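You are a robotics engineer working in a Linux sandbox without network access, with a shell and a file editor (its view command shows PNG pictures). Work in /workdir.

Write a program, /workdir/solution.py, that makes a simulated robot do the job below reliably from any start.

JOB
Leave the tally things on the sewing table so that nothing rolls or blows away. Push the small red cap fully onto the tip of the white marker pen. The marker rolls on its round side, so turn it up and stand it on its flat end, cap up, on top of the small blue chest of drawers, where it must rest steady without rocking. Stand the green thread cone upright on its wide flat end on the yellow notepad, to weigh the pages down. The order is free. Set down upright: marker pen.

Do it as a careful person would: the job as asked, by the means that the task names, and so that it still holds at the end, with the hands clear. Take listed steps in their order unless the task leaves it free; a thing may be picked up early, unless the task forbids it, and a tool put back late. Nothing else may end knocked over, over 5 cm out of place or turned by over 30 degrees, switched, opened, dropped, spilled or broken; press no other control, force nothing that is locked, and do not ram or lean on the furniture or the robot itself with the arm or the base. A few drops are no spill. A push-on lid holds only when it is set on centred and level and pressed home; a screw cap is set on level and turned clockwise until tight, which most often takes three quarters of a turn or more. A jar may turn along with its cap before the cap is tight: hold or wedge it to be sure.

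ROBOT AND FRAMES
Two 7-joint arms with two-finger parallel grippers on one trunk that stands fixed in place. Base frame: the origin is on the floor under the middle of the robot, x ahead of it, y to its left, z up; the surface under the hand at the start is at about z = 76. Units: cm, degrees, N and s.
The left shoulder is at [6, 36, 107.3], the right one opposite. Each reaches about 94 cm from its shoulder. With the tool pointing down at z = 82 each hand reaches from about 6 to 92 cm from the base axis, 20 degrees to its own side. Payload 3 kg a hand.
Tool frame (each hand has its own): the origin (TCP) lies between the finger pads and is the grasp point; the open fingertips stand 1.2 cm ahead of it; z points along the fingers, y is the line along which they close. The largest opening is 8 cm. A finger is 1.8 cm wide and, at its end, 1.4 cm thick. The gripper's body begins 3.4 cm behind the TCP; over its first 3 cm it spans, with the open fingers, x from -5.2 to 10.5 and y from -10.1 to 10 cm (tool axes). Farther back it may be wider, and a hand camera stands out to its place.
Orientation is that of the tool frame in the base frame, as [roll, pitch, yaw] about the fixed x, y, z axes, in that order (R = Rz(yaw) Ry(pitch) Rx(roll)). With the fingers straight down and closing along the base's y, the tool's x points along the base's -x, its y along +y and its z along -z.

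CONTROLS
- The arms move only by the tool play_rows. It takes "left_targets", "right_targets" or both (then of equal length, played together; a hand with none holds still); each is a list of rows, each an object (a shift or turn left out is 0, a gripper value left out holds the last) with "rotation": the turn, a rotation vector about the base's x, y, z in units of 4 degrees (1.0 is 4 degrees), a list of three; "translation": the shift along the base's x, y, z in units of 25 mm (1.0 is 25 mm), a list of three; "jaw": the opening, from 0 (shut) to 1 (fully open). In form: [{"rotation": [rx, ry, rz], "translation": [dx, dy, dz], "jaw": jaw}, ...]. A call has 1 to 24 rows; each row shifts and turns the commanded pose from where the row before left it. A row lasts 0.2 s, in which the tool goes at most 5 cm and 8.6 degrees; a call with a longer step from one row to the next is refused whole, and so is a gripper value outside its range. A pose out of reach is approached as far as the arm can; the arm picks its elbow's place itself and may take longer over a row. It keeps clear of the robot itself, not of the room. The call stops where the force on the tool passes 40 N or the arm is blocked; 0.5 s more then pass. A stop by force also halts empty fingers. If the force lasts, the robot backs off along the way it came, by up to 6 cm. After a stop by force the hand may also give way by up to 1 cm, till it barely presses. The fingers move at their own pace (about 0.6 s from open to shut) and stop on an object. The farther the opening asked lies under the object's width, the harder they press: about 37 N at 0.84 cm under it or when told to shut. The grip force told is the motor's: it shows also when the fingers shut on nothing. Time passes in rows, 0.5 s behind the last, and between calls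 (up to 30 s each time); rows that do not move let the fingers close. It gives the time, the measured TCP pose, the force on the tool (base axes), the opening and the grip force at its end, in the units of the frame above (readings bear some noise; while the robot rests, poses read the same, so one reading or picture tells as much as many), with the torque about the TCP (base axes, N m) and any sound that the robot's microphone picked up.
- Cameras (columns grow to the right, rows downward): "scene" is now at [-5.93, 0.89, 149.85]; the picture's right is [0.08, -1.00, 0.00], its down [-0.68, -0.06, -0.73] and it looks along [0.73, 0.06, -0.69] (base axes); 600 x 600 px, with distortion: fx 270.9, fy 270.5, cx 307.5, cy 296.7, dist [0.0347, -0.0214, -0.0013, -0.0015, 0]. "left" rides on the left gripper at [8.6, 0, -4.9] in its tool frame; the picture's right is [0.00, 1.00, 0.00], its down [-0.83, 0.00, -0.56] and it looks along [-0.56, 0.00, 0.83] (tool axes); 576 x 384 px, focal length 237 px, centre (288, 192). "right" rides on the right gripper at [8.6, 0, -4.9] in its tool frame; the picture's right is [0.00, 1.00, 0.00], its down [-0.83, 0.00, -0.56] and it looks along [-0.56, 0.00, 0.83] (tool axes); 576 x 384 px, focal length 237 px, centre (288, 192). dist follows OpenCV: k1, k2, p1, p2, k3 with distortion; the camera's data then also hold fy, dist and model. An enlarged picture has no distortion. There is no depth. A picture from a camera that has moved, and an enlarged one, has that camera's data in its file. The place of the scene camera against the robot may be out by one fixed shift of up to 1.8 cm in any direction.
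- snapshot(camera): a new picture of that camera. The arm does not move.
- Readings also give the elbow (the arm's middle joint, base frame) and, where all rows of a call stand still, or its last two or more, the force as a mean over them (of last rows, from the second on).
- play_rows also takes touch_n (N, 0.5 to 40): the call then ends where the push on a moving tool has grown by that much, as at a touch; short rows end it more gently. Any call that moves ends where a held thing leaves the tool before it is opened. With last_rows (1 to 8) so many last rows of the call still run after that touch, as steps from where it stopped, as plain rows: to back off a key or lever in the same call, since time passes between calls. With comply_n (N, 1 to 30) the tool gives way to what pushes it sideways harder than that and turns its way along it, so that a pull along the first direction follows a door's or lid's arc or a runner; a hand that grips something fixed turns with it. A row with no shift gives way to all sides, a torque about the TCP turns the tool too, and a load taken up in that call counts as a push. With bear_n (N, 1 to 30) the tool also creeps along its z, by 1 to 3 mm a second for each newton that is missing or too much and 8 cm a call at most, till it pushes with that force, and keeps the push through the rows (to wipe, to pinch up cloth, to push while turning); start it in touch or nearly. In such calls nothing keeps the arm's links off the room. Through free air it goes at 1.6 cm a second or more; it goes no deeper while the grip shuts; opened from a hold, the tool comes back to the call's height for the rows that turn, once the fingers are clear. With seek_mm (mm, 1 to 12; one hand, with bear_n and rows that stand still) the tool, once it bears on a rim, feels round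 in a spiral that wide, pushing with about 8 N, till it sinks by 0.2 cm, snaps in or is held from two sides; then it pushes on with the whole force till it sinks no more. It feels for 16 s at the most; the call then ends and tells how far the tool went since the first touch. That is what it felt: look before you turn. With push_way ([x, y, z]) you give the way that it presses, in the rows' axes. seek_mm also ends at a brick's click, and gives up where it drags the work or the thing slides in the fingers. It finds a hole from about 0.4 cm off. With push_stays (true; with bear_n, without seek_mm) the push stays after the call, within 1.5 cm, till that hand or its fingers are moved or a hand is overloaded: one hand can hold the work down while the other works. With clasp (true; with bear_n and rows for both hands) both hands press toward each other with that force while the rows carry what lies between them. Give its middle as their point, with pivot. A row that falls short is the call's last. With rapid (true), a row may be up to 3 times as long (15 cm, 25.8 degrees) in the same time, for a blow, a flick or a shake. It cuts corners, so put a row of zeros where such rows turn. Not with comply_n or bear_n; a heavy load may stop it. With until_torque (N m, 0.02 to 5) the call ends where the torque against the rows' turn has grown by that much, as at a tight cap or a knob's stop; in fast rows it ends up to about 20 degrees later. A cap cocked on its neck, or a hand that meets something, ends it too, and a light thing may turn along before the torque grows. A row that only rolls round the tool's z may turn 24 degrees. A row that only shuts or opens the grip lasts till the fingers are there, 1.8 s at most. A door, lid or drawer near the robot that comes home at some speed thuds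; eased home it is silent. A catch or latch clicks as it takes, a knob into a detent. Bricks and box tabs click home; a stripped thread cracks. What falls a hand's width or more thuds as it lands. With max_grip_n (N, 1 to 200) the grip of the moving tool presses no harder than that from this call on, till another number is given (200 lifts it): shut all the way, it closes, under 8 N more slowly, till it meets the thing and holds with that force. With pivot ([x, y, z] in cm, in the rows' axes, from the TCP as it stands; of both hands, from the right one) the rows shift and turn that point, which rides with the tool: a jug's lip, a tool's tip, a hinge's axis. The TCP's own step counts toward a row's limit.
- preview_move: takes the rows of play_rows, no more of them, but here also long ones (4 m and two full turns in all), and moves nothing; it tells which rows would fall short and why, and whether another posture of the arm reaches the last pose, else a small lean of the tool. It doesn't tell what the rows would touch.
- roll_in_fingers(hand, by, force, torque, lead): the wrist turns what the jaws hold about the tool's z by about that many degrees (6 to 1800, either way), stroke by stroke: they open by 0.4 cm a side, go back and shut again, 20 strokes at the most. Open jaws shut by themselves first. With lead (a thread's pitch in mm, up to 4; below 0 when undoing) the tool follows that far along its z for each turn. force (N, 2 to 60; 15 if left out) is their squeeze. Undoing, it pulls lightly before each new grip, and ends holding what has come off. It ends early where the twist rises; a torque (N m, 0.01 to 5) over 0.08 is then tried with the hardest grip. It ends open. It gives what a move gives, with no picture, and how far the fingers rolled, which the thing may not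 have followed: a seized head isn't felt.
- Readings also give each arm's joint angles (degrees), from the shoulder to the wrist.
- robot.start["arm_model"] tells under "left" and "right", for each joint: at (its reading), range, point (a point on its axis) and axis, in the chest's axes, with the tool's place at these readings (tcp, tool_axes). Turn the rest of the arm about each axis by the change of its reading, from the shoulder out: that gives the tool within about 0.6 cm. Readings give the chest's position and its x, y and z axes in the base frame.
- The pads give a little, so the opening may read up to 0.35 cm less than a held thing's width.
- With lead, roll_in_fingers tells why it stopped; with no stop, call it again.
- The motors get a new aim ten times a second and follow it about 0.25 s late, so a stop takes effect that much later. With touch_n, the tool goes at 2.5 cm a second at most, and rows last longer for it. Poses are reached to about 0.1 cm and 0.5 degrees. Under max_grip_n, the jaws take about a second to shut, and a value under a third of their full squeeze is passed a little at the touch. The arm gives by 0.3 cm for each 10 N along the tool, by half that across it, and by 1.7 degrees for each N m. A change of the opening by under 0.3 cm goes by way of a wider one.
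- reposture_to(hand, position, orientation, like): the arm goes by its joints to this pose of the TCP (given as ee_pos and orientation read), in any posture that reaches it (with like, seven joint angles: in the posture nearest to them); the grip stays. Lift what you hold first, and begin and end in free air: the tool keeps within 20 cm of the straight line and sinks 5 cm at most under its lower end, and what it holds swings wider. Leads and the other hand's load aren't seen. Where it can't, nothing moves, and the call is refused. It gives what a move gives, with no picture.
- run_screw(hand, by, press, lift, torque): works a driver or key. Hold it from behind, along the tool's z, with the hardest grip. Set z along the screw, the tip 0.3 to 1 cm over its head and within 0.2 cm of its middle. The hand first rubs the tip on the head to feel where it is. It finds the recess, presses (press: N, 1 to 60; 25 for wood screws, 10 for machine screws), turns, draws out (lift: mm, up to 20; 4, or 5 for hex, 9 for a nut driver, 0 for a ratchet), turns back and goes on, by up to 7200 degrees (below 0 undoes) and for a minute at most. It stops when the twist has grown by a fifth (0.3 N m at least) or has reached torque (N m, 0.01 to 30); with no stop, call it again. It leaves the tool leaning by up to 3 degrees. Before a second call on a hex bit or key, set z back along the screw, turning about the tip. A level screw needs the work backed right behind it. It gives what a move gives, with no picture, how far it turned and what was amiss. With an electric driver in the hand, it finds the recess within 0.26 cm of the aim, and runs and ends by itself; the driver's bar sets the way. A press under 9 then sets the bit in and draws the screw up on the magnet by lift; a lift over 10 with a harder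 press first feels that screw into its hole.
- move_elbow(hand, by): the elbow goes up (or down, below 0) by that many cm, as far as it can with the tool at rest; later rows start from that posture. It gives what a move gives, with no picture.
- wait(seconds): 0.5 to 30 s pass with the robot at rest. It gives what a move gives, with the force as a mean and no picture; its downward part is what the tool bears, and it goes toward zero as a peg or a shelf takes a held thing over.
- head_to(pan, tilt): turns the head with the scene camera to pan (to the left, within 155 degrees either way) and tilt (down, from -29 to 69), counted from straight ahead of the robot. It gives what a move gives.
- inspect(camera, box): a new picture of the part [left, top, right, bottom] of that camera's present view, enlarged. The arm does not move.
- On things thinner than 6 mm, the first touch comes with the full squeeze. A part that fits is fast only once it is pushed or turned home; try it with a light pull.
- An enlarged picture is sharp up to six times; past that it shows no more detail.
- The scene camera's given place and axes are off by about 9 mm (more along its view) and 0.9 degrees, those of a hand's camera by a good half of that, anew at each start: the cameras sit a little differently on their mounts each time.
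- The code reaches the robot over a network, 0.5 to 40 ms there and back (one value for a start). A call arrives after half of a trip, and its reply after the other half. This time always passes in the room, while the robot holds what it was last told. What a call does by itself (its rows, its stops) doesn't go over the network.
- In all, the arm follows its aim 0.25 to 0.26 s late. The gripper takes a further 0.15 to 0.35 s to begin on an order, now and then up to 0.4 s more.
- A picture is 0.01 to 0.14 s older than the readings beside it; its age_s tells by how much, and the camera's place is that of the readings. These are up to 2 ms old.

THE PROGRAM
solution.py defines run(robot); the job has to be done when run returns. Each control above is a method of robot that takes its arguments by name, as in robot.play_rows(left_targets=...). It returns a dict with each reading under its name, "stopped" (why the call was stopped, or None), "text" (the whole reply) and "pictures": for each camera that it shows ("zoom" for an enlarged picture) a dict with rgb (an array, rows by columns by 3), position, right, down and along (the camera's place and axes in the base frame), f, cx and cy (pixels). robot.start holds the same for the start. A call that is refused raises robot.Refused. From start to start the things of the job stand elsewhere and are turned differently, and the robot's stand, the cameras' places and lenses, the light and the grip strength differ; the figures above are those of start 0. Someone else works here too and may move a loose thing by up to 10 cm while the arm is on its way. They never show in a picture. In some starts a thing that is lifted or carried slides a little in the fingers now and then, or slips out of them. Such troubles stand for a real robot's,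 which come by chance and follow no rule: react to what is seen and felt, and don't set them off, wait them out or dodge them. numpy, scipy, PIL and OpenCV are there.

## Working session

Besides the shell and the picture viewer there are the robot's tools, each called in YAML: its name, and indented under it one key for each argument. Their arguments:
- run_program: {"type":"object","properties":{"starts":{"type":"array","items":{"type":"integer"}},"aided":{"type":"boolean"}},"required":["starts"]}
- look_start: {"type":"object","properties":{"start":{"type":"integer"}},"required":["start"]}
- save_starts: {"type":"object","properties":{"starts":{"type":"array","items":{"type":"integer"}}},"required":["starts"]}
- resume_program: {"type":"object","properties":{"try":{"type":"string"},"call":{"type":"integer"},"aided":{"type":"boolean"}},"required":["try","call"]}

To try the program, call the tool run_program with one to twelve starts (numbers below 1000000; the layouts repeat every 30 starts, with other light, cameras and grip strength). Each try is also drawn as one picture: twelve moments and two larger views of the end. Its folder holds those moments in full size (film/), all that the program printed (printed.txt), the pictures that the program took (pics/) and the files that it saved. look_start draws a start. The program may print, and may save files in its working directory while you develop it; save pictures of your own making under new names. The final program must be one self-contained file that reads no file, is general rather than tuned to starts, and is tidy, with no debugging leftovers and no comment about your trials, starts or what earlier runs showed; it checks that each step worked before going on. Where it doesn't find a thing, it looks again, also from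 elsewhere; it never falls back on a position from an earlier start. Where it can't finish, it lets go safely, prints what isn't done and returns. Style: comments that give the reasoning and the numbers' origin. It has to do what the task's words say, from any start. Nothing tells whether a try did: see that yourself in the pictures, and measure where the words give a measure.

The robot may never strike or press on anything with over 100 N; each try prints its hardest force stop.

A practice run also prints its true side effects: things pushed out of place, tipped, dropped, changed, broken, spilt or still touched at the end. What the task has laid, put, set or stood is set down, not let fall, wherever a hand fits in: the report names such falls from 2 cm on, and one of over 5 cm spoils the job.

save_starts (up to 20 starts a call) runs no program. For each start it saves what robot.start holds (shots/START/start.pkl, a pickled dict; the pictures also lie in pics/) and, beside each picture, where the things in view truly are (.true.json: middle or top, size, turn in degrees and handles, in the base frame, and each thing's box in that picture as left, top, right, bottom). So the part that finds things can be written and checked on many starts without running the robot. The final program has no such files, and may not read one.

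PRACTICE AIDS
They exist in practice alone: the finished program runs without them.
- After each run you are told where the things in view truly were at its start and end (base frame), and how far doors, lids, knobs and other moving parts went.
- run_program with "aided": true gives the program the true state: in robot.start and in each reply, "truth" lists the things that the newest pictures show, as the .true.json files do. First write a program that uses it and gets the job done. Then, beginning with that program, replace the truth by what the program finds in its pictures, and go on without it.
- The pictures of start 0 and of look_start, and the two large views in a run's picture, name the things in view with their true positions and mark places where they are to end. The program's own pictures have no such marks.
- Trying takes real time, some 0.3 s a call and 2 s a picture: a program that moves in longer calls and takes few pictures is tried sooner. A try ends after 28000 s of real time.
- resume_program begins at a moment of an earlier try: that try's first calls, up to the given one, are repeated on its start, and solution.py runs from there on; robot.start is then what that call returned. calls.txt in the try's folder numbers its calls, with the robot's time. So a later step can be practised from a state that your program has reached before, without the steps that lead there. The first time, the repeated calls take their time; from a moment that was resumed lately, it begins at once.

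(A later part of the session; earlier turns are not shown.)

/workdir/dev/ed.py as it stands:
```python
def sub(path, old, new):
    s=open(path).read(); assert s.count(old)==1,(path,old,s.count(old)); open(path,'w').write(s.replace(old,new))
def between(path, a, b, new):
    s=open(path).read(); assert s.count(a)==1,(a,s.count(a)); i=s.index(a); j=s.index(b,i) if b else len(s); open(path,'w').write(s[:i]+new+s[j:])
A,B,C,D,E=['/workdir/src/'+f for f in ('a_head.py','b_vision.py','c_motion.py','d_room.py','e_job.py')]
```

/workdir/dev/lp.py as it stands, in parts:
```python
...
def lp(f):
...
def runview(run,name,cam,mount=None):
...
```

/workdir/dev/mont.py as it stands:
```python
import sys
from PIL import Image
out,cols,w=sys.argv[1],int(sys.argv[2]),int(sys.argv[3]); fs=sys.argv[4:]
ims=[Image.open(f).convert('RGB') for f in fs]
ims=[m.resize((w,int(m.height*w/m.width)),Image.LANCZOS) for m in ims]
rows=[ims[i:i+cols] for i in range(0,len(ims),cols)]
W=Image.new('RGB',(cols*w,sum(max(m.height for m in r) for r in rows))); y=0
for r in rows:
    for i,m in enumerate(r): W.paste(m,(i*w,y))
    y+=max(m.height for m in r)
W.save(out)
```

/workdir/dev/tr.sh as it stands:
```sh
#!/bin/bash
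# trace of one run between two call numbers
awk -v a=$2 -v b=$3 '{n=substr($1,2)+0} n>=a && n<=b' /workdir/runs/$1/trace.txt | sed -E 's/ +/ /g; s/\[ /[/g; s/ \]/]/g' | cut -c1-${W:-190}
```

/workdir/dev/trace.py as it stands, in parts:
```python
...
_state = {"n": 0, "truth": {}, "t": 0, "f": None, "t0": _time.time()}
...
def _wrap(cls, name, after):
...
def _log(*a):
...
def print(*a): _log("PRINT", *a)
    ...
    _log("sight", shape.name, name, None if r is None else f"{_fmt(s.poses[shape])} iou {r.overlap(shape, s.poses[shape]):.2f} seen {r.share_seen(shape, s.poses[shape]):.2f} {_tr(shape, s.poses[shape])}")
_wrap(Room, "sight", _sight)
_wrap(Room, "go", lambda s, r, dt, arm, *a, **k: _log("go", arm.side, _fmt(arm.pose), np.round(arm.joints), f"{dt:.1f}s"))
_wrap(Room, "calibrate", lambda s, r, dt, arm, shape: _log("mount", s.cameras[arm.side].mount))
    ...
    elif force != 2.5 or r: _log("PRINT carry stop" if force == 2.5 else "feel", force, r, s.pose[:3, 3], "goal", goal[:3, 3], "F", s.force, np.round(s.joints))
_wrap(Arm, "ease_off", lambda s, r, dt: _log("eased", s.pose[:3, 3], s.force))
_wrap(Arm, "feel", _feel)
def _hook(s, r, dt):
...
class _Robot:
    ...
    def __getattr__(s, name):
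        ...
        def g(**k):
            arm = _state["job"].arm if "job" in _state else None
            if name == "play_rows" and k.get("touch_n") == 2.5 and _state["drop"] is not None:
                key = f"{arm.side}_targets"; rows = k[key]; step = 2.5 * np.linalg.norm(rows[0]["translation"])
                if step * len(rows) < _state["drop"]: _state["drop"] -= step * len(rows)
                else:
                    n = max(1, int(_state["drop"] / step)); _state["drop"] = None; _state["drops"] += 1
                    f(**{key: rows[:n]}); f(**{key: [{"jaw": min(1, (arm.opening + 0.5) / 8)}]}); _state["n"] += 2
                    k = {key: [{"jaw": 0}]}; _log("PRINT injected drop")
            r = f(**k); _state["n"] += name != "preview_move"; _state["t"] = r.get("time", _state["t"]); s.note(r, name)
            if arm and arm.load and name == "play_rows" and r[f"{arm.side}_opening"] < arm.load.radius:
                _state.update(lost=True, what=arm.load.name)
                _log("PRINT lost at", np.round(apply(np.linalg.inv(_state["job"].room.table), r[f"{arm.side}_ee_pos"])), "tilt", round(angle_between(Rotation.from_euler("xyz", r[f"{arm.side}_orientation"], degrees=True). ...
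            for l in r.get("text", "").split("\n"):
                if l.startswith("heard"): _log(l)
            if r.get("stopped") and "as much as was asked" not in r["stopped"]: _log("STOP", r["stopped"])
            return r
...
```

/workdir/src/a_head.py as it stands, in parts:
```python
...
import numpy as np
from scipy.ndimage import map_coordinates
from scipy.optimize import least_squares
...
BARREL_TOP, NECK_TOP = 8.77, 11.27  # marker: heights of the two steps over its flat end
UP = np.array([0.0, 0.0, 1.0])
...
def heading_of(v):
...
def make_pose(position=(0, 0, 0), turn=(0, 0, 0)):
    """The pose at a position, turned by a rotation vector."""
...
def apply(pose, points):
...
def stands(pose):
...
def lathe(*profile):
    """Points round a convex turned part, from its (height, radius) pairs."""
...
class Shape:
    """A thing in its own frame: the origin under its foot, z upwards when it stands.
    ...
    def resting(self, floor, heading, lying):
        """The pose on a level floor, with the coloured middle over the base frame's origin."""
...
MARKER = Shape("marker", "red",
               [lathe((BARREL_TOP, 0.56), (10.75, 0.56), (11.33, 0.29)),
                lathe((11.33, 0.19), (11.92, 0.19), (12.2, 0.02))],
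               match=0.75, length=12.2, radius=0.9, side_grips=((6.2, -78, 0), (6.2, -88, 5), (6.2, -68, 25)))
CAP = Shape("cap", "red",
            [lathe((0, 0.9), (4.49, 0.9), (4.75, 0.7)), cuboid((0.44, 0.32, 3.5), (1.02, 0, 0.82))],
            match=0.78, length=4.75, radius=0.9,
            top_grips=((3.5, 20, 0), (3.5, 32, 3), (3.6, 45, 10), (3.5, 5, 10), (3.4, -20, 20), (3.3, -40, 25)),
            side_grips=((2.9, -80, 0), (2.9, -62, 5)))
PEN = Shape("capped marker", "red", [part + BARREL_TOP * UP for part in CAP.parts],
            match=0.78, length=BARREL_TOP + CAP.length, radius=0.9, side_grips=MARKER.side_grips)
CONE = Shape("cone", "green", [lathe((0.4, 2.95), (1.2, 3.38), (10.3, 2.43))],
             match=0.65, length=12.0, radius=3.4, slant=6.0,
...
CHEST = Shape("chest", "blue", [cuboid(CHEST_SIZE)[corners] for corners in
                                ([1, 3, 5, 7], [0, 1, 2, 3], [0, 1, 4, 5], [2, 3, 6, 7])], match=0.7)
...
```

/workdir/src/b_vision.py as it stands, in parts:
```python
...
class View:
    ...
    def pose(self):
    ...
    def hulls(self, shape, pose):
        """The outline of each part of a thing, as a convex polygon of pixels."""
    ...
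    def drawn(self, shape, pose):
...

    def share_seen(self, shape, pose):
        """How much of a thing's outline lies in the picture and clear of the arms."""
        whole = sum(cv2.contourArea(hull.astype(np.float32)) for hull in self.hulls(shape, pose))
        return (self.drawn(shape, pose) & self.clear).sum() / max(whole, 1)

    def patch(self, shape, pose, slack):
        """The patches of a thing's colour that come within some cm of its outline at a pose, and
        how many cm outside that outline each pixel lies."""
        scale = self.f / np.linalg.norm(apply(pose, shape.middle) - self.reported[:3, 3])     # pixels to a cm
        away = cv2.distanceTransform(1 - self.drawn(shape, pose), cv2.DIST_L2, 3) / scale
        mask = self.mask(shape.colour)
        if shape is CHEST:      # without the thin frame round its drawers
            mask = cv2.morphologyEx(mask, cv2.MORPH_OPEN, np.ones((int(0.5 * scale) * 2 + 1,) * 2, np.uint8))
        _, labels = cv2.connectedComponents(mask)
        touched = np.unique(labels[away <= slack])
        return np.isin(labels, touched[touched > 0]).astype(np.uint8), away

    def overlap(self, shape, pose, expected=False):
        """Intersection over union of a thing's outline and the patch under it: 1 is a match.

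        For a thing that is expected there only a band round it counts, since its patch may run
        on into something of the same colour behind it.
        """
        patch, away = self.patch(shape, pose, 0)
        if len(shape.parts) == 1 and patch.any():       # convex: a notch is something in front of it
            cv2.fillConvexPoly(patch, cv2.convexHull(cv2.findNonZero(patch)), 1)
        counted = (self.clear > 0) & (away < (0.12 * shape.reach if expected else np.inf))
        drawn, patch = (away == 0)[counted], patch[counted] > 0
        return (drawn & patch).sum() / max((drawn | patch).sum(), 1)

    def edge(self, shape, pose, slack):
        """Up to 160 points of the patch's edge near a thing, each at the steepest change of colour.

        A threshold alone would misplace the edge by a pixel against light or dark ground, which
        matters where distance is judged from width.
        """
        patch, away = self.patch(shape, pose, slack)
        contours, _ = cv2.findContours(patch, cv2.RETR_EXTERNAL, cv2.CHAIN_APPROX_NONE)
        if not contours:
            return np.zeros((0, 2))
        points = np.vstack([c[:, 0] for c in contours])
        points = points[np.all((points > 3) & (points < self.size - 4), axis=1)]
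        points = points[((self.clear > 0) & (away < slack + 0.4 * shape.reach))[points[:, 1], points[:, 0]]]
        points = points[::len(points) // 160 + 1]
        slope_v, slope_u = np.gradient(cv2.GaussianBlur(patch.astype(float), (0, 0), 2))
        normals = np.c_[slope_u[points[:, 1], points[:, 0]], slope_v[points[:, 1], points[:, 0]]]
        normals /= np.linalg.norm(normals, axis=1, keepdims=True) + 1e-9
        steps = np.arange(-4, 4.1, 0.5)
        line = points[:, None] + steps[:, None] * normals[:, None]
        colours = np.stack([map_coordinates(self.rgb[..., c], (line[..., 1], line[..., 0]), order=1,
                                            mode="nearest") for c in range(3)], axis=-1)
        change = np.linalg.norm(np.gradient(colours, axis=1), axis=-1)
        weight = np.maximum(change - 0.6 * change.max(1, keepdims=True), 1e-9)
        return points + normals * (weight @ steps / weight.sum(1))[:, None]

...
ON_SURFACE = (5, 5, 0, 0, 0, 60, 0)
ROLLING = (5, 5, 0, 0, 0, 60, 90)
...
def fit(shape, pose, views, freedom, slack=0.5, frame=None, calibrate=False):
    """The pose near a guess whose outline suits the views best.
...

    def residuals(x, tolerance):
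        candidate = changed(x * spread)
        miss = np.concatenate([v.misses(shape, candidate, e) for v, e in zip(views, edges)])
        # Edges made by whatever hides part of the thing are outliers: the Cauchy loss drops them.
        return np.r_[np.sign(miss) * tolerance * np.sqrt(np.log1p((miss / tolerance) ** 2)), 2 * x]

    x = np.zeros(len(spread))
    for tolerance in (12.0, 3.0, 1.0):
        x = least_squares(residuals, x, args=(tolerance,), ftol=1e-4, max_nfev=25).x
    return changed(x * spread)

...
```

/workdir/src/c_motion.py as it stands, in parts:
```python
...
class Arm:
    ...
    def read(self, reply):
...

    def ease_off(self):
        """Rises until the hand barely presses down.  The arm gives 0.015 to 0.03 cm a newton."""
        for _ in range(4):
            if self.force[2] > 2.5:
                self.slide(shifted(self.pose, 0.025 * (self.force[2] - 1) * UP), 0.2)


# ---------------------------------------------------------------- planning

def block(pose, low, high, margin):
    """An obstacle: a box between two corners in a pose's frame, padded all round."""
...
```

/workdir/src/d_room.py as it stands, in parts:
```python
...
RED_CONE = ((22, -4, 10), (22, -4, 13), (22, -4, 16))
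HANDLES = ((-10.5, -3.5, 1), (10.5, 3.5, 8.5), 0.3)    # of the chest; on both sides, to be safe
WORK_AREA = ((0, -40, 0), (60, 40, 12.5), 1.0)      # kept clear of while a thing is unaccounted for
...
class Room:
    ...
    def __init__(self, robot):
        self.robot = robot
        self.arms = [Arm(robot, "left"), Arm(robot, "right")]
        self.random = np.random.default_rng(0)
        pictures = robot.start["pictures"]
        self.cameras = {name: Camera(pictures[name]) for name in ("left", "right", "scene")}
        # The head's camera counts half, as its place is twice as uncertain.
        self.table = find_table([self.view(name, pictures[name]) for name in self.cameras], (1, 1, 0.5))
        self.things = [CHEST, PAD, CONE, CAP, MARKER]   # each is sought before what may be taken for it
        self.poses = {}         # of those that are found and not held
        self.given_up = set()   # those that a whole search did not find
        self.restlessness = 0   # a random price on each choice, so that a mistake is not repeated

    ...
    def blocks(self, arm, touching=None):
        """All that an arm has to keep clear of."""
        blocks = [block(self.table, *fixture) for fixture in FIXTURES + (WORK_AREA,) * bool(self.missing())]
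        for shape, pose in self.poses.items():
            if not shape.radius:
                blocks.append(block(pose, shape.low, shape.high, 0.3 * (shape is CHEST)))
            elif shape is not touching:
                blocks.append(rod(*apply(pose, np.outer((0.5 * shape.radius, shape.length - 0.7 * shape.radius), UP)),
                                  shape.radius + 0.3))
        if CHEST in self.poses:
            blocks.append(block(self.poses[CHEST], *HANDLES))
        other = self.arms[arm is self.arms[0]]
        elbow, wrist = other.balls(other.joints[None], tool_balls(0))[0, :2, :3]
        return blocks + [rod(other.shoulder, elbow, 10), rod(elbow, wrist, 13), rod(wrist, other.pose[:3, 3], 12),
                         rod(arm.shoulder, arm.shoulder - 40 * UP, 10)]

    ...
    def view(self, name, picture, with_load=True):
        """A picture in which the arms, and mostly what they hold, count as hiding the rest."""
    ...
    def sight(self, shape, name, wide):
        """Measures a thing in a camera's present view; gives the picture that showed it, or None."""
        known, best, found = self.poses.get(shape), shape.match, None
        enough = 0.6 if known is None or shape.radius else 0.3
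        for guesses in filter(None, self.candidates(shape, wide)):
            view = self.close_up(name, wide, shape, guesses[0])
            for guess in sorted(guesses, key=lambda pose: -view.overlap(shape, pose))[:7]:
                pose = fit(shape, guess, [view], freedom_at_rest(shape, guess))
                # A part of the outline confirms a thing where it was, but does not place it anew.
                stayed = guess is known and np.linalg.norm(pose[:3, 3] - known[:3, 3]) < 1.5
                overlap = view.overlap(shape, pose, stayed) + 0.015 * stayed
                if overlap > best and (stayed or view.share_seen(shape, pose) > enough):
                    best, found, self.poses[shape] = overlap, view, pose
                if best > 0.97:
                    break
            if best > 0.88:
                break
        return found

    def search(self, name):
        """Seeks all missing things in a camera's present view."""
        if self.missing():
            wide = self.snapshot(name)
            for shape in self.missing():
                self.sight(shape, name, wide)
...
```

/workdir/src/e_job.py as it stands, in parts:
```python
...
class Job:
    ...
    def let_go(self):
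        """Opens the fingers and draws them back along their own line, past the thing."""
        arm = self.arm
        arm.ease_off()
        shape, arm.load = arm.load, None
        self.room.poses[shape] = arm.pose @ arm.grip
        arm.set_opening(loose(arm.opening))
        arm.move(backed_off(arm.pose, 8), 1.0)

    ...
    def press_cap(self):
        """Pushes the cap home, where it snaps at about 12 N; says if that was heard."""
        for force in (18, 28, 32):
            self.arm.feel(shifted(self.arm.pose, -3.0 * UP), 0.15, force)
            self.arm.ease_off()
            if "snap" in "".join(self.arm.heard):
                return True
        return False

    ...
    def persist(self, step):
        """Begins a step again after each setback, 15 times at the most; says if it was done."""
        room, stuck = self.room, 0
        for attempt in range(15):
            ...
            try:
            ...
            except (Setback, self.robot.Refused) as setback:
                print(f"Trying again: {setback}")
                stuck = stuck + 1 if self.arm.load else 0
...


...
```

```bash
cd /workdir && for d in runs/016_* runs/017* runs/018_*; do echo "== $d"; grep -E "slipped|take |lost" $d/trace.txt | sed -E 's/ +/ /g; s/PRINT //; s/Trying again: /! /' | cut -c1-70 | paste -sd'|' | cut -c1-900; done; W=150 dev/tr.sh 020_start16 283 371 | grep -v " go "
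```

```text
== runs/016_start1

== runs/016_start2
[44 51s] Setback: the cone slipped out of the fingers
== runs/016_start3
[75 80s] Setback: the marker slipped out of the fingers
== runs/016_start4

== runs/016_start5
[38 41s] Setback: the cone slipped out of the fingers
== runs/016_start6
[34 36s] Setback: the cone slipped out of the fingers|[57 64s] Setback: the cone slipped out of the fingers|[150 171s] Setback: the cap slipped out of the fingers
== runs/017_start6

== runs/018_start1
[51 58s] take cone right grip 10 open 5.1|[97 107s] take marker left grip 78 open 1.65|[130 148s] take cap left grip 20 open 2.14|[219 309s] take marker left grip 78 open 1.64|[255 351s] take cap left grip 22 open 2.12
== runs/018_start14
[43 42s] take cone left grip 45 open 5.08|[233 546s] take marker left grip 78 open 1.68|[268 592s] take cap left grip 58 open 1.69|[495 924s] take cone left grip 45 open 5.05|[547 1011s] take cone left grip 11 open 5.17
== runs/018_start2
[34 32s] take cone right grip 28 open 5.29|[75 86s] take marker left grip 78 open 1.63|[112 130s] take cap left grip 20 open 2.08
== runs/018_start3
[54 45s] take cone right grip 28 open 4.92|[114 109s] take marker left grip 78 open 1.65|[147 148s] take cap left grip 20 open 2.12
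== runs/018_start5
[55 48s] take cone right grip 28 open 5.0|[77 98s] lost at [ 27. -25. 32.] tilt 10|[77 98s] ! the cone slipped out of the fingers|[103 125s] take cone right grip 80 open 5.1|[116 157s] lost at [ 20. -23. 28.] tilt 92|[116 157s] ! the cone slipped out of the fingers|[311 457s] take marker left grip 88 open 1.65|[317 461s] lost at [10. 31. 5.] tilt 68|[317 461s] ! the marker slipped out of the fingers|[336 485s] take marker left grip 88 open 1.65|[379 556s] take marker left grip 68 open 1.64|[425 607s] take cap left grip 32 open 2.09|[521 757s] take cone right grip 117 open 5.34|[523 763s] lost at [ 25. -20. 7.] tilt 97|[523 763s] ! the cone slipped out of the fingers|[541 783s] take cone right grip 81 open 5.56|[562 833s] lost at [ 19. -22. 16.] tilt 62|[562 833s] ! the cone slipped out of the fingers|[646 952s] take cone right grip 136 open 6.25|[668 986s] take cone right grip 80 open 5.
== runs/018_start6
[34 31s] take cone right grip 10 open 4.95|[40 39s] lost at [ 12. -27. 13.] tilt 6|[40 39s] ! the cone slipped out of the fingers|[80 83s] take cone right grip 10 open 4.94|[131 138s] take marker left grip 78 open 1.64|[165 181s] take cap left grip 20 open 2.1
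[283 290s] sight cap left [74.06 24.08 76.] z[0. 0. 1.] h-135 iou 0.91 seen 0.91 | err [-0.84 0.48 0.38] true tilt 53 yaw -156.0
[287 294s] sight cap left [74.21 24.01 76.] z[0. 0. 1.] h-149 iou 0.89 seen 0.88 | err [-0.69 0.41 0.38] true tilt 53 yaw -156.0
[290 296s] sight cap left [74.19 24.03 76.] z[0. 0. 1.] h-148 iou 0.89 seen 0.88 | err [-0.71 0.43 0.38] true tilt 53 yaw -156.0
[292 300s] feel 4 False [73.56 24.19 80.56] goal [73.58 24.19 80.52] F [-0.5 0. -0.1] [6. 42. 9. 111. 39. -7. -43.]
[293 302s] feel 4 False [74.22 24.14 79.45] goal [74.19 24.03 79.5] F [0.4 -0.1 0.5] [8. 45. 8. 109. 39. -7. -43.]
[295 304s] PRINT take cap left grip 32 open 1.56
[299 304s] load cap [0.07 0.13 4.49] z[-0. -0. -1.] h-77 tilt 32.0 open 1.56 iou 0.89 | err [0.47 0.2 -0.47] true tilt 52 yaw -160.0
[302 307s] load cap [0.06 0.12 4.49] z[0.01 -0. -1.] h-76 tilt 32.4 open 1.56 iou 0.89 | err [0.48 0.19 -0.35] true tilt 52 yaw -160.0
[302 307s] PRINT Trying again: the left arm finds no free way
[304 316s] feel 2 True [65.58 29.56 79.49] goal [65.52 29.61 79.07] F [0.1 -0.9 -0.2] [-18. 40. 30. 129. 36. -20. -51.]
[304 316s] eased [65.58 29.56 79.49] [0.1 -0.9 -0.2]
[305 317s] TRUTH moved marker cap [66.2, 29.3, 78.1] [65.8, 29.4, 76.8] -160.0 -105.0 90 play_rows
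[309 319s] sight cap left [63.45 30.2 76.9] z[0.97 -0.24 0.] h-104 iou 0.98 seen 0.93 | err [-0.04 0.24 0.1] true tilt 90 yaw -105.0
[310 324s] feel 8 False [61.57 30.63 93.06] goal [61.55 30.71 93.] F [-0.2 0.7 -0.8] [-19. 11. 30. 142. 38. -4. -44.]
[315 328s] sight marker left [86.34 24.77 88.2] z[-0. 0. 1.] h-45 iou 0.96 seen 0.97 | err [0.04 0.07 0.] true tilt 0 yaw -101.0
[316 329s] mount [0.2 -0.47 -0.71 -0.24 0.15 0.25]
[319 332s] sight cap left [63.52 30.22 76.9] z[0.97 -0.24 0.] h-104 iou 0.99 seen 0.95 | err [0.02 0.25 0.1] true tilt 90 yaw -105.0
[323 338s] sight cap left [63.66 30.18 76.9] z[0.97 -0.24 0.] h-104 iou 0.98 seen 0.86 | err [0.17 0.22 0.1] true tilt 90 yaw -105.0
[326 340s] sight cap left [63.65 30.2 76.9] z[0.97 -0.24 0.] h-104 iou 0.98 seen 0.86 | err [0.16 0.24 0.1] true tilt 90 yaw -105.0
[328 344s] feel 4 False [66.79 29.53 78.65] goal [66.67 29.57 78.73] F [0.4 -0.7 0.2] [-19. 43. 26. 104. -20. 47. -147.]
[329 345s] feel 4 False [66.41 29.6 77.65] goal [66.47 29.51 77.55] F [0.5 -0.5 -0.3] [-19. 44. 26. 104. -20. 46. -147.]
[330 347s] PRINT take cap left grip 80 open 1.69
[332 347s] load cap [-3.07 -0.11 0.8] z[0.99 -0. -0.17] h88 tilt 89.9 open 1.69 iou 0.93 | err [0.11 0.1 0.3] true tilt 90 yaw -74.0
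[335 349s] load cap [-2.98 -0.07 0.81] z[0.99 -0. -0.17] h88 tilt 89.9 open 1.69 iou 0.94 | err [0.3 0.13 0.31] true tilt 90 yaw -74.0
[338 360s] sight marker left [86.35 24.84 88.2] z[-0. 0. 1.] h-59 iou 0.97 seen 0.97 | err [0.05 0.14 0.] true tilt 0 yaw -101.0
[341 365s] load cap [-2.96 -0.1 0.82] z[0.99 -0. -0.17] h88 tilt 0.7 open 1.69 iou 0.91 | err [-0.26 -0.01 0.38] true tilt 1 yaw -69.0
[356 389s] feel 4 True [86.09 24.69 100.46] goal [86.09 24.64 99.52] F [-0.1 0. 1.2] [22. 38. -13. 89. -123. 35. -37.]
[356 389s] PRINT hook True [0.32, 0.28, 0.13, 0.05, -0.15, -0.33]
[357 392s] heard: snap
[357 392s] feel 18 True [86.12 24.69 100.33] goal [86.09 24.69 97.46] F [0.2 -0.2 2.5] [22. 38. -13. 89. -123. 35. -37.]
[357 392s] eased [86.12 24.69 100.33] [0.2 -0.2 2.5]
[357 392s] eased [86.12 24.69 100.33] [0.2 -0.2 2.5]
[361 396s] sight capped marker left [86.35 24.96 88.2] z[0. 0. 1.] h-73 iou 0.87 seen 0.98 | err [0.05 0.16 0.66] true tilt 0 yaw -104.0
[366 405s] sight cone right [84.8 -19.28 76.8] z[-0. -0. 1.] h31 iou 0.94 seen 1.01 | err [-0. 0.22 0.] true tilt 0 yaw -98.0
[370 413s] sight capped marker left [86.28 24.92 88.2] z[-0. 0. 1.] h-53 iou 0.97 seen 0.87 | err [-0.02 0.12 0.66] true tilt 0 yaw -104.0
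[371 417s] PRINT Done.
[371 417s] END real 516grep: runs/017_start6/trace.txt: No such file or directory
```

```bash
cd /workdir && grep -E "TRUTH" runs/020_start{13,15,16,9}/trace.txt | sed -E 's/ +/ /g' | cut -c1-150 | head -20; W=150 dev/tr.sh 019_start8 10 25 | grep -v " go "; W=150 dev/tr.sh 020_start13 72 88 | grep -v " go ";  W=150 dev/tr.sh 020_start13 138 156; W=150 dev/tr.sh 020_start10 148 184; W=150 dev/tr.sh 020_start9 76 127
```

```text
runs/020_start13/trace.txt:[21 18s] TRUTH moved green thread cone [56.8, -30.4, 82.0] [59.4, -27.0, 82.0] 118.0 118.0 0 play_rows
runs/020_start13/trace.txt:[24 21s] TRUTH moved green thread cone [60.4, -25.6, 82.0] [61.1, -24.7, 82.0] 118.0 119.0 0 play_rows
runs/020_start16/trace.txt:[25 23s] TRUTH moved green thread cone [63.6, -31.5, 82.0] [66.5, -23.3, 82.0] -135.0 -133.0 0 play_rows
runs/020_start16/trace.txt:[305 317s] TRUTH moved marker cap [66.2, 29.3, 78.1] [65.8, 29.4, 76.8] -160.0 -105.0 90 play_rows
runs/020_start9/trace.txt:[79 76s] TRUTH moved marker pen [66.9, 30.9, 76.9] [69.0, 25.3, 76.9] 124.0 158.0 90 play_rows
runs/020_start9/trace.txt:[80 78s] TRUTH moved marker pen [69.0, 25.3, 76.9] [69.6, 21.6, 76.9] 158.0 15.0 90 play_rows
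[10 0s] sight cone right [58.75 -22.05 76.] z[0. 0. 1.] h-9 iou 0.88 seen 1.01 | err [0.05 0.45 0.] true tilt 0 yaw 165.0
[14 10s] sight cone right [59. -22.77 76.] z[0. 0. 1.] h-25 iou 0.89 seen 1.01 | err [0.3 -0.27 0.] true tilt 0 yaw 165.0
[17 12s] sight cone right [59.26 -22.57 76.] z[0. 0. 1.] h23 iou 0.91 seen 1.01 | err [0.56 -0.07 0.] true tilt 0 yaw 165.0
[20 15s] sight cone right [59.11 -22.23 76.] z[0. 0. 1.] h21 iou 0.89 seen 1.01 | err [0.41 0.27 0.] true tilt 0 yaw 165.0
[24 16s] sight cone right [66.29 -21.2 79.4] z[-0.97 -0.24 -0.1] h14 iou 0.89 seen 1.01 | err [1.8 -0.11 -3.23] true tilt 0 yaw 165.0
[24 16s] PRINT Trying again: the views of the cone disagree
[25 20s] feel 8 False [55.68 -23.17 99.48] goal [55.72 -23.11 99.53]
[74 64s] sight cone right [80. -24.91 76.8] z[0. -0. 1.] h47 iou 0.95 seen 1.01 | err [-0. 0.09 0.] true tilt 0 yaw 148.0
[78 70s] sight cap left [58.41 19.27 76.] z[0. 0. 1.] h-88 iou 0.96 seen 0.88 | err [0.41 -0.53 0.08] true tilt 0 yaw 180.0
[81 72s] sight cap left [58.71 19.67 76.] z[0. 0. 1.] h-27 iou 0.88 seen 0.89 | err [0.71 -0.13 0.08] true tilt 0 yaw 180.0
[84 74s] sight cap left [58.64 20.21 76.] z[0. 0. 1.] h23 iou 0.88 seen 0.91 | err [0.64 0.41 0.08] true tilt 0 yaw 180.0
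[87 76s] sight cap left [58.6 19.77 76.] z[0. 0. 1.] h-18 iou 0.88 seen 0.92 | err [0.6 -0.03 0.08] true tilt 0 yaw 180.0
[87 76s] PRINT Trying again: the views of the cap disagree
[88 80s] feel 8 False [58.51 20.27 92.96] goal [58.61 20.06 93.] F [-0.6 -0.4 0.] [37. 12. -21. 127. 7. 42. -5.]
[138 128s] feel 4 False [61.24 31.18 78.81] goal [61.13 31.07 78.72] F [-1.1 -0.1 1.2] [27. 31. -19. 131. 13. 9. 23.]
[139 130s] feel 4 False [61.37 31.09 77.46] goal [61.36 31.17 77.55] F [-0.6 -0.6 0.1] [26. 33. -17. 130. 14. 8. 23.]
[140 132s] PRINT take marker left grip 78 open 1.66
[142 132s] load marker [-5.82 -0.05 1.77] z[0.98 0. -0.21] h31 tilt 90.0 open 1.66 iou 0.96 | err [-0.26 -0.12 0.05] true tilt 90 yaw -66.0
[147 134s] PRINT Trying again: cannot see how the marker sits in the fingers
[151 134s] PRINT Trying again: cannot see how the marker sits in the fingers
[155 134s] PRINT Trying again: cannot see how the marker sits in the fingers
[156 139s] go left [61.33 30.54 80.45] z[0.19 0.08 -0.98] h-156 [28. 28. -20. 132. 12. 11. 24.] 1.7s
[148 162s] PRINT lost at [22. 15. 29.] tilt 1
[148 162s] PRINT Trying again: the cap slipped out of the fingers
[149 165s] feel 8 False [78.79 14.82 109.79] goal [78.96 14.67 109.84] F [-0.1 -0.3 0.3] [21. 26. -7. 85. 10. 48. -18.]
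[152 166s] sight cap left [79.51 13.48 89.1] z[0.73 -0.68 0.] h-133 iou 0.99 seen 0.95 | err [0.14 0.16 0.1] true tilt 90 yaw -135.0
[152 166s] PRINT landed [('cap', [25.0, 12.0, 13.0], -43)] chest [27. 13.]
[153 168s] go right [31.99 -40. 110.] z[0.18 0. -0.98] h180 [-23. -66. 11. 166. 14. 71. -21.] 1.2s
[154 169s] go left [80.97 13.26 110.07] z[0.25 -0.08 -0.97] h163 [24. 36. -10. 67. 7. 62. -3.] 0.9s
[156 169s] sight marker left [83.85 12.5 88.2] z[0. 0. 1.] h-11 iou 0.96 seen 0.97 | err [0.05 0.1 0.] true tilt 0 yaw -104.0
[157 170s] go right [32.01 -40. 109.98] z[0.17 0. -0.99] h-180 [-23. -66. 11. 165. 14. 71. -21.] 0.6s
[157 170s] mount [0.38 0.27 0.59 0.2 0.15 -0.32]
[158 171s] go left [78.09 12.96 101.51] z[0.25 -0.08 -0.97] h162 [25. 33. -9. 85. 7. 48. -4.] 0.8s
[160 171s] sight cap left [79.51 13.48 89.1] z[0.73 -0.68 0.] h-133 iou 0.99 seen 0.98 | err [0.14 0.15 0.1] true tilt 90 yaw -135.0
[163 176s] go left [76.48 14.81 95.38] z[0.59 -0.38 -0.71] h147 [-8. 34. 31. 110. 30. -3. -52.] 1.9s
[166 176s] sight cap left None
[166 176s] PRINT Trying again: the cap is not where it was
[167 181s] feel 8 False [76.48 14.85 100.38] goal [76.48 14.81 100.38] F [0. 0.3 -0.8] [-5. 28. 26. 110. 32. 3. -51.]
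[169 181s] sight cap left [79.52 13.45 89.1] z[0.73 -0.68 0.] h-133 iou 0.91 seen 0.97 | err [0.16 0.13 0.1] true tilt 90 yaw -135.0
[170 182s] go right [32.01 -40. 110.01] z[0.18 0. -0.98] h-180 [-23. -66. 11. 166. 14. 71. -21.] 0.9s
[171 184s] go left [80.98 13.51 110.18] z[0.25 -0.07 -0.97] h163 [22. 36. -8. 67. 5. 62. -2.] 1.8s
[173 184s] sight marker left [83.87 12.46 88.2] z[0. 0. 1.] h-12 iou 0.97 seen 0.97 | err [0.07 0.06 0.] true tilt 0 yaw -104.0
[174 185s] go right [32.01 -40. 110.01] z[0.18 -0. -0.98] h180 [-23. -66. 11. 166. 14. 71. -21.] 0.7s
[174 185s] mount [0.38 0.27 0.59 0.2 0.15 -0.32]
[175 186s] go left [77.96 12.72 101.23] z[0.25 -0.08 -0.97] h162 [23. 33. -7. 85. 5. 47. -2.] 1.0s
[177 186s] sight cap left [79.51 13.51 89.1] z[0.73 -0.68 0.] h-133 iou 0.99 seen 0.98 | err [0.14 0.19 0.1] true tilt 90 yaw -135.0
[180 191s] go left [76.51 14.94 95.46] z[0.59 -0.38 -0.71] h147 [-10. 35. 32. 110. 25. -4. -48.] 2.1s
[183 191s] sight cap left None
[183 191s] PRINT Trying again: the cap is not where it was
[184 196s] feel 8 False [76.6 15.01 100.41] goal [76.51 14.94 100.46] F [-0.8 -0.5 0.] [-7. 28. 28. 110. 29. 2. -48.]
[78 75s] sight marker left [71.82 34.43 76.9] z[-0.82 -0.57 0.] h-145 iou 0.98 seen 0.99 | err [-0.09 0.05 0.] true tilt 90 yaw 124.0
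[79 76s] TRUTH moved marker pen [66.9, 30.9, 76.9] [69.0, 25.3, 76.9] 124.0 158.0 90 play_rows
[80 78s] TRUTH moved marker pen [69.0, 25.3, 76.9] [69.6, 21.6, 76.9] 158.0 15.0 90 play_rows
[80 78s] feel 4 False [66.49 31.04 78.98] goal [66.52 30.76 78.72] F [0.2 -1.3 -0.2] [35. 39. -27. 119. 25. 19. 26.]
[81 81s] feel 4 False [66.79 30.75 77.43] goal [66.72 30.9 77.55] F [-0.8 0.5 -0.2] [35. 41. -26. 118. 25. 18. 26.]
[83 83s] PRINT Trying again: the fingers missed the marker
[84 90s] feel 8 False [66.74 30.69 93.12] goal [66.8 30.74 93.] F [0. -0.4 -0.4] [48. 23. -42. 120. 13. 34. 34.]
[86 92s] go right [31.97 -39.98 110.02] z[0.17 -0.01 -0.99] h180 [10. -67. -16. 165. -16. 72. 7.] 0.6s
[86 92s] mount [0.17 -0.42 0.32 -0.57 0.41 0.06]
[87 94s] go left [73.03 18.44 109.05] z[0.25 -0.07 -0.97] h165 [41. 19. -30. 98. 12. 51. -8.] 1.6s
[89 94s] sight chest left [85.1 15.06 76.] z[0. 0. 1.] h-16 iou 0.98 seen 1.01 | err [0.1 0.06 0.] true tilt 0 yaw -16.0
[91 98s] go left [65.09 29.79 85.4] z[0.17 0.12 -0.98] h-145 [46. 30. -37. 124. 22. 25. 30.] 2.0s
[93 98s] sight marker left [68.08 26.43 76.9] z[0.27 -0.96 0.] h-74 iou 0.87 seen 0.68 | err [0.13 -0.74 0.] true tilt 90 yaw 15.0
[93 98s] PRINT Trying again: the marker has moved
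[94 103s] feel 8 False [65.1 29.8 93.03] goal [65.09 29.79 93.] F [-0.6 0. 0.4] [52. 21. -46. 124. 12. 33. 35.]
[96 105s] go right [31.99 -40.02 109.91] z[0.18 0. -0.98] h-180 [10. -68. -17. 166. -16. 71. 6.] 0.7s
[96 105s] mount [0.17 -0.42 0.32 -0.57 0.41 0.06]
[97 107s] go left [73.28 18.12 108.8] z[0.25 -0.07 -0.97] h165 [45. 21. -34. 97. 15. 52. -9.] 2.3s
[99 107s] sight chest left [85.08 15.04 76.] z[0. 0. 1.] h-16 iou 0.98 seen 1.01 | err [0.08 0.04 0.] true tilt 0 yaw -16.0
[102 113s] go left [67.65 26.95 85.3] z[0.08 -0.25 -0.97] h105 [20. 30. -14. 114. 36. 36. -95.] 2.2s
[108 113s] sight marker left None
[108 113s] PRINT Trying again: the marker is not where it was
[109 119s] feel 8 False [67.51 27.4 93.05] goal [67.65 26.95 93.] F [0.6 0.3 0.] [21. 21. -17. 114. 29. 43. -89.]
[114 119s] sight marker left None
[116 119s] sight marker right [68.47 27.63 76.9] z[0.24 -0.97 0.] h-76 iou 0.93 seen 1.02 | err [0.35 0.41 0.] true tilt 90 yaw 15.0
[117 124s] go right [31.89 -39.88 110.03] z[0.17 -0. -0.99] h-180 [10. -68. -16. 166. -16. 72. 6.] 1.2s
[117 124s] mount [0.17 -0.42 0.32 -0.57 0.41 0.06]
[118 126s] go left [73.19 18.21 108.95] z[0.25 -0.07 -0.97] h165 [41. 20. -30. 97. 13. 52. -8.] 1.8s
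[120 126s] sight chest left [85.1 15.02 76.] z[0. 0. 1.] h-16 iou 0.98 seen 1.01 | err [0.1 0.02 0.] true tilt 0 yaw -16.0
[123 132s] go left [68.3 28.3 85.31] z[0.07 -0.25 -0.97] h104 [16. 30. -11. 112. 34. 37. -97.] 2.0s
[126 132s] sight marker left None
[126 132s] PRINT Trying again: the marker is not where it was
[127 137s] feel 8 False [68.43 28.33 92.96] goal [68.3 28.3 93.] F [0.2 0.4 -0.7] [17. 22. -14. 112. 28. 45. -91.]
```

```bash
cd /workdir && python3 dev/mont.py pics/m.png 4 480 $(python3 dev/pic.py 019_start8:14,24 020_start13:81,84,87,143,147 020_start10:159,164,166 020_start9:100,103)
```

```text
(no output)
```

View /workdir/pics/m.png

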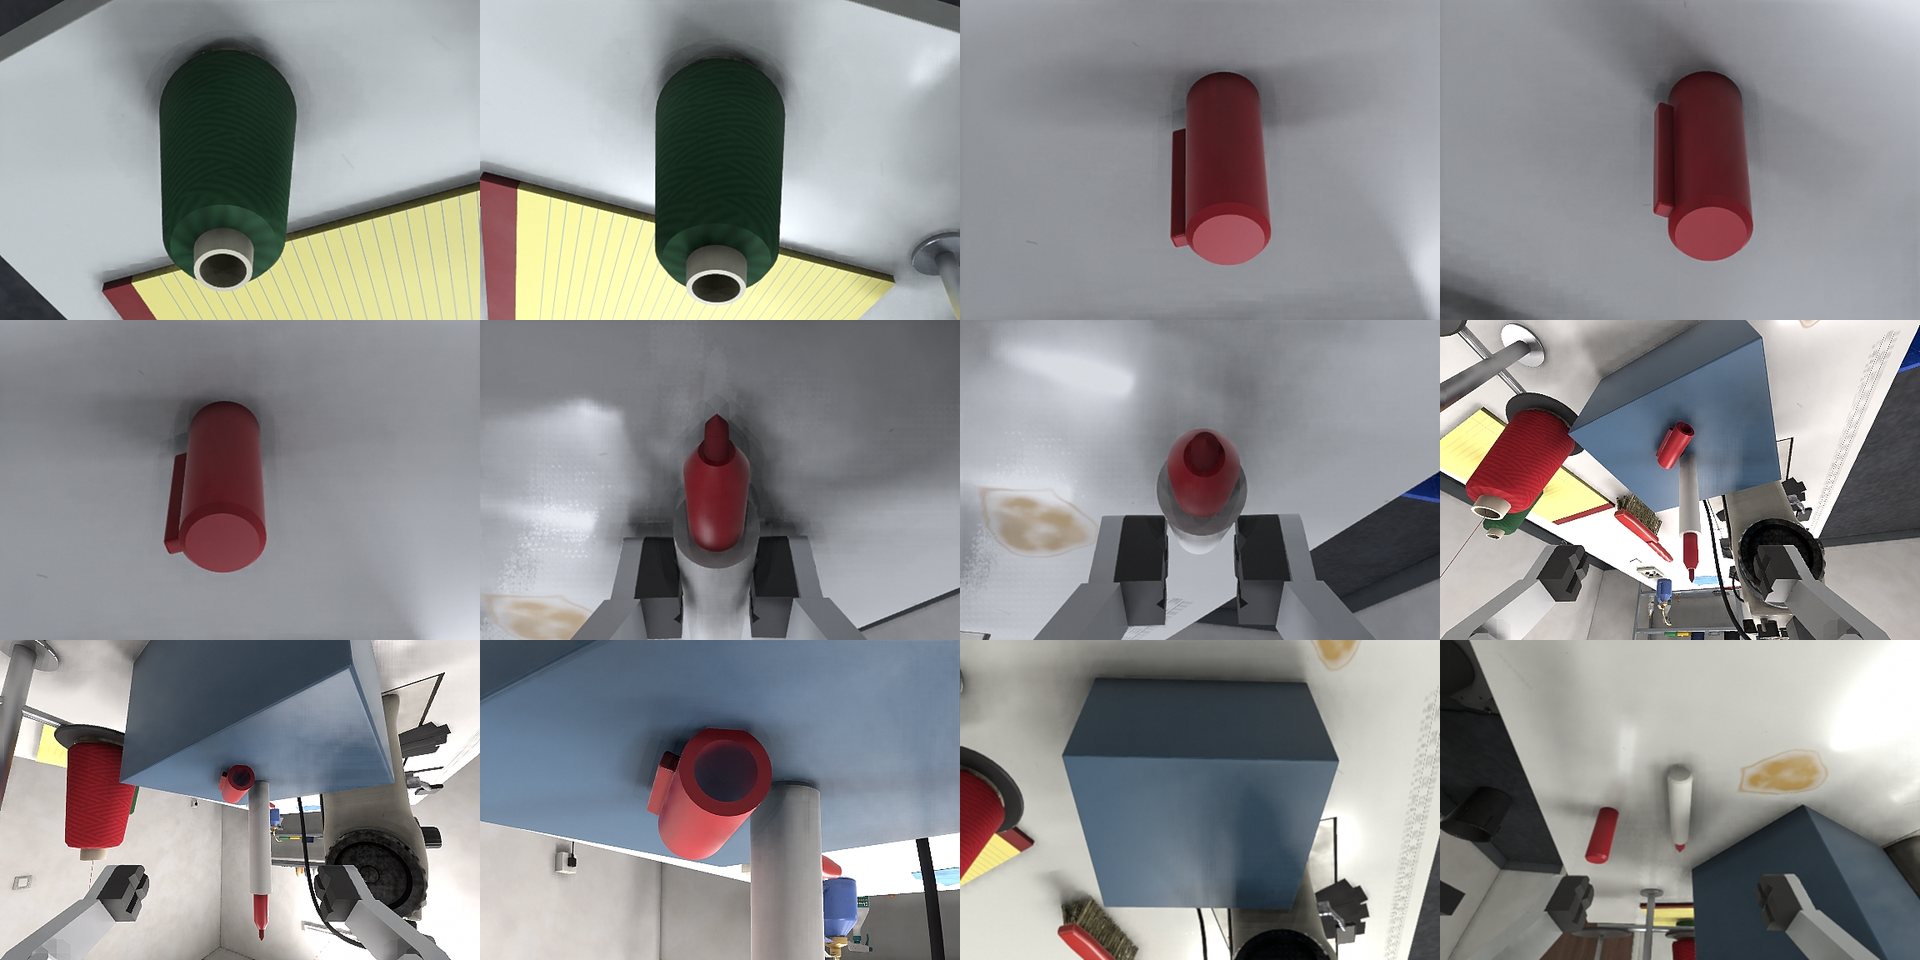

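```bash
cd /workdir && cat > /tmp/e.py <<'EOF'
exec(open('/workdir/dev/ed.py').read())
# the robot gives way by itself after a touch: no easing needed
between(C,'''
    def ease_off(self):''','''

# ---------------------------------------------------------------- planning''','')
sub(E,'''            self.arm.ease_off()
''','')
sub(E,'''        arm.ease_off()
''','')
# barrel
sub(A,'''CONE = Shape("cone"''','''BARREL = Shape("barrel", "white", [lathe((0, 1.0), (BARREL_TOP, 1.0))], match=1)   # 0.1 cm too wide
CONE = Shape("cone"''')
sub(B,'''    def share_seen(self, shape, pose):
        """How much of a thing's outline lies in the picture and clear of the arms."""
        whole = sum(cv2.contourArea(hull.astype(np.float32)) for hull in self.hulls(shape, pose))
        return (self.drawn(shape, pose) & self.clear).sum() / max(whole, 1)
''','''    def unhidden(self, shape, pose):
        """Where a thing could show: clear of the arms and, seen from behind, of its own barrel."""
        if shape in (MARKER, PEN) and apply(np.linalg.inv(pose), self.reported[:3, 3])[2] < BARREL_TOP:
            return self.clear > self.drawn(BARREL, pose)
        return self.clear > 0

    def share_seen(self, shape, pose):
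        """How much of a thing's outline lies in the picture and is not hidden."""
        whole = sum(cv2.contourArea(hull.astype(np.float32)) for hull in self.hulls(shape, pose))
        return (self.drawn(shape, pose) & self.unhidden(shape, pose)).sum() / max(whole, 1)
''')
sub(B,'''        counted = (self.clear > 0) & (away''','''        counted = self.unhidden(shape, pose) & (away''')
sub(B,'''        points = points[((self.clear > 0) & (away''','''        points = points[(self.unhidden(shape, pose) & (away''')
# holes
sub(B,'''        return np.isin(labels, touched[touched > 0]).astype(np.uint8), away
''','''        patch = np.isin(labels, touched[touched > 0])
        return binary_fill_holes(patch).astype(np.uint8), away     # such as glare, or the cap's dark mouth
''')
sub(A,'from scipy.ndimage import map_coordinates','from scipy.ndimage import binary_fill_holes, map_coordinates')
# staged fit
sub(B,'''    def residuals(x, tolerance):''','''    def residuals(x, tolerance, stiffness):''')
sub(B,'''np.log1p((miss / tolerance) ** 2)), 2 * x]

    x = np.zeros(len(spread))
    for tolerance in (12.0, 3.0, 1.0):
        x = least_squares(residuals, x, args=(tolerance,), ftol=1e-4, max_nfev=25).x
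''','''np.log1p((miss / tolerance) ** 2)), stiffness * x]

    # Turning is held back at first, or the cap's clip would swing round to make up for a shift.
    x = np.zeros(len(spread))
    for stage in ((12.0, np.where(spread > 20, 200, 2)), (8.0, 2), (3.0, 2), (1.0, 2)):
        x = least_squares(residuals, x, args=stage, ftol=1e-4, max_nfev=25).x
''')
sub(D,'''+ 0.015 * stayed
''','''+ (0.05 if stands(pose) else 0.01) * stayed
''') if False else None
sub(D,'''                overlap = view.overlap(shape, pose, stayed) + 0.015 * stayed
''','''                toppled = known is not None and stands(known) and not stands(pose)
                overlap = view.overlap(shape, pose, stayed) + 0.015 * stayed - 0.05 * toppled
''')
# drawers
sub(D,'''HANDLES = ((-10.5, -3.5, 1), (10.5, 3.5, 8.5), 0.3)    # of the chest; on both sides, to be safe''','''HANDLES = ((8, -3.5, 1), (10.5, 3.5, 8.5), 0.3)     # in the chest's frame''')
sub(D,'''        if CHEST in self.poses:
            blocks.append(block(self.poses[CHEST], *HANDLES))
''','''        if CHEST in self.poses:
            blocks += [block(self.poses[CHEST] @ make_pose(turn=yaw * UP), *HANDLES) for yaw in self.drawer_sides]
''')
sub(D,'''        self.restlessness = 0 ''','''        self.drawer_sides = (0, 180)    # both count until the chest's front or back has been seen
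        self.restlessness = 0 ''')
sub(D,'''            if best > 0.88:
                break
        return found
''','''            if best > 0.88:
                break
        if shape is CHEST and best > 0.85:
            ways = [self.poses[CHEST] @ make_pose(turn=yaw * UP) for yaw in (0, 180)]
            overlaps = [found.overlap(CHEST, way) for way in ways]
            if np.ptp(overlaps) > 0.05:
                self.poses[CHEST], self.drawer_sides = ways[np.argmax(overlaps)], (0,)
        return found
''')
s=open('/workdir/dev/trace.py').read()
s=s.replace('''
_wrap(Arm, "ease_off", lambda s, r, dt: _log("eased", s.pose[:3, 3], s.force))''','')
s=s.replace('''f(**{key: rows[:n]}); f(**{key: [{"jaw": min(1, (arm.opening + 0.5) / 8)}]}); _state["n"] += 2''','''f(**{key: rows[:n]}); _state["n"] += 2
                    if arm.load is CONE:
                        ax = arm.pose[:3, 1] * _state["rng"].choice((-1, 1)); f(**{key: [{"rotation": ax.tolist()}] * 8}); _state["n"] += 1
                    f(**{key: [{"jaw": 1 if arm.load is CONE else (arm.opening + 0.5) / 8}] * 3})''')
s=s.replace('''_wrap(Room, "sight", _sight)''','''_wrap(Room, "sight", _sight)
_wrap(Job, "move_clear", lambda s, r, dt, *a: _log("PRINT moved clear"))''')
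open('/workdir/dev/trace.py','w').write(s)
EOF
python3 /tmp/e.py; cat > /tmp/a.py <<'EOF'
exec(open('/workdir/dev/lp.py').read())
import subprocess
def V(run,n,cam,m=None): return runview(run,os.path.basename(subprocess.check_output(f'python3 /workdir/dev/pic.py {run}:{n}',shell=True,text=True).strip())[:-4],cam,m)
def rep(tag,v,sh,g,fr):
    p=fit(sh,g,[v],fr); print(tag,p[:3,3],p[:3,2],round(heading_of(p[:3,0])),round(v.overlap(sh,p,True),3),round(v.share_seen(sh,p),2)); return p
g=make_pose((58.41,19.27,76),-88*UP)
for n in (81,84,87): g=rep('cap13',V('020_start13',n,'left'),CAP,g,ON_SURFACE)
v=V('019_start22',68,'left',[-0.34,-0.25,-0.61,-0.64,-0.22,-0.56]); p=rep('chest',v,CHEST,make_pose((68.78,13.91,76),174*UP),ON_SURFACE); print(v.overlap(CHEST,p@make_pose(turn=180*UP)))
def lie(sh,foot,h,spin): 
    p=sh.resting(0,h,True)@make_pose(turn=spin*UP); p[:3,3]=foot; return p
m=[0.38,0.27,0.59,0.2,0.15,-0.32]
for n in (160,166):
  v=V('020_start10',n,'left',m)
  for spin in (-60,60):
    g=lie(CAP,(79.51,13.48,89.1),-43,spin); rep(f'cap10 {n} {spin}',v,CAP,g,ROLLING)
    g=lie(CAP,apply(g,4.75*UP),137,spin); rep(f'   flipped',v,CAP,g,ROLLING)
v=V('020_start16',319,'left',[0.2,-0.47,-0.71,-0.24,0.15,0.25])
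for spin in (-60,60):
    g=lie(CAP,(63.52,30.22,76.9),-14,spin); rep(f'cap16 {spin}',v,CAP,g,ROLLING)
    g=lie(CAP,apply(g,4.75*UP),166,spin); rep(f'   flipped',v,CAP,g,ROLLING)
v=V('020_start9',104,'left',[0.17,-0.42,0.32,-0.57,0.41,0.06]); rep('m9',v,MARKER,lie(MARKER,(68.08,26.43,76.9),-74,0),ON_SURFACE);  rep('m9',v,MARKER,lie(MARKER,(68.0,27.2,76.9),-75,0),ON_SURFACE)
v=V('019_start14',88,'left',[-0.15,-0.11,-0.99,-0.04,0.66,0.04]); rep('m14',v,MARKER,lie(MARKER,(19.3,75.2,76.9),-100,0),ON_SURFACE)
v=V('019_start14',103,'left',[-0.15,-0.11,-0.99,-0.04,0.66,0.04]); rep('m14',v,MARKER,lie(MARKER,(19.3,75.2,76.9),-100,0),ON_SURFACE)
EOF
python3 /tmp/a.py
```

```text
cap13 [58.71 19.68 76.  ] [0. 0. 1.] -84 0.962 0.94
cap13 [58.64 20.22 76.  ] [0. 0. 1.] -95 0.958 0.93
cap13 [58.49 19.8  76.  ] [0. 0. 1.] -80 0.937 0.92
chest [70.99 13.01 76.  ] [0. 0. 1.] 165 0.987 1.01
0.6968250212268419
cap10 160 -60 [79.51 13.47 89.1 ] [ 0.73 -0.68  0.  ] -133 0.99 0.98
   flipped [82.83 10.37 89.1 ] [-0.73  0.68  0.  ] 47 0.885 0.86
cap10 160 60 [79.51 13.47 89.1 ] [ 0.73 -0.68  0.  ] 47 0.899 0.86
   flipped [82.82 10.37 89.1 ] [-0.73  0.68  0.  ] -133 0.952 0.96
cap10 166 -60 [79.49 13.48 89.1 ] [ 0.73 -0.68  0.  ] -133 0.976 0.99
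   flipped [82.77 10.41 89.1 ] [-0.73  0.68  0.  ] 47 0.892 0.91
cap10 166 60 [79.49 13.48 89.1 ] [ 0.73 -0.68  0.  ] 47 0.911 0.9
   flipped [82.77 10.42 89.1 ] [-0.73  0.68  0.  ] -133 0.976 0.98
cap16 -60 [63.51 30.21 76.9 ] [ 0.97 -0.24  0.  ] -104 0.987 0.95
   flipped [67.9  29.13 76.9 ] [-0.97  0.24  0.  ] 76 0.885 0.86
cap16 60 [63.5  30.21 76.9 ] [ 0.97 -0.24  0.  ] 76 0.894 0.86
   flipped [67.89 29.14 76.9 ] [-0.97  0.24  0.  ] -104 0.976 0.94
m9 [67.93 27.16 76.9 ] [ 0.27 -0.96  0.  ] -74 0.913 0.26
m9 [67.96 27.17 76.9 ] [ 0.26 -0.96  0.  ] -75 0.918 0.26
m14 [19.25 75.12 76.9 ] [-0.16 -0.99  0.  ] -99 0.892 0.3
m14 [19.3 75.2 76.9] [-0.17 -0.98  0.  ] -100 0.478 0.17
```

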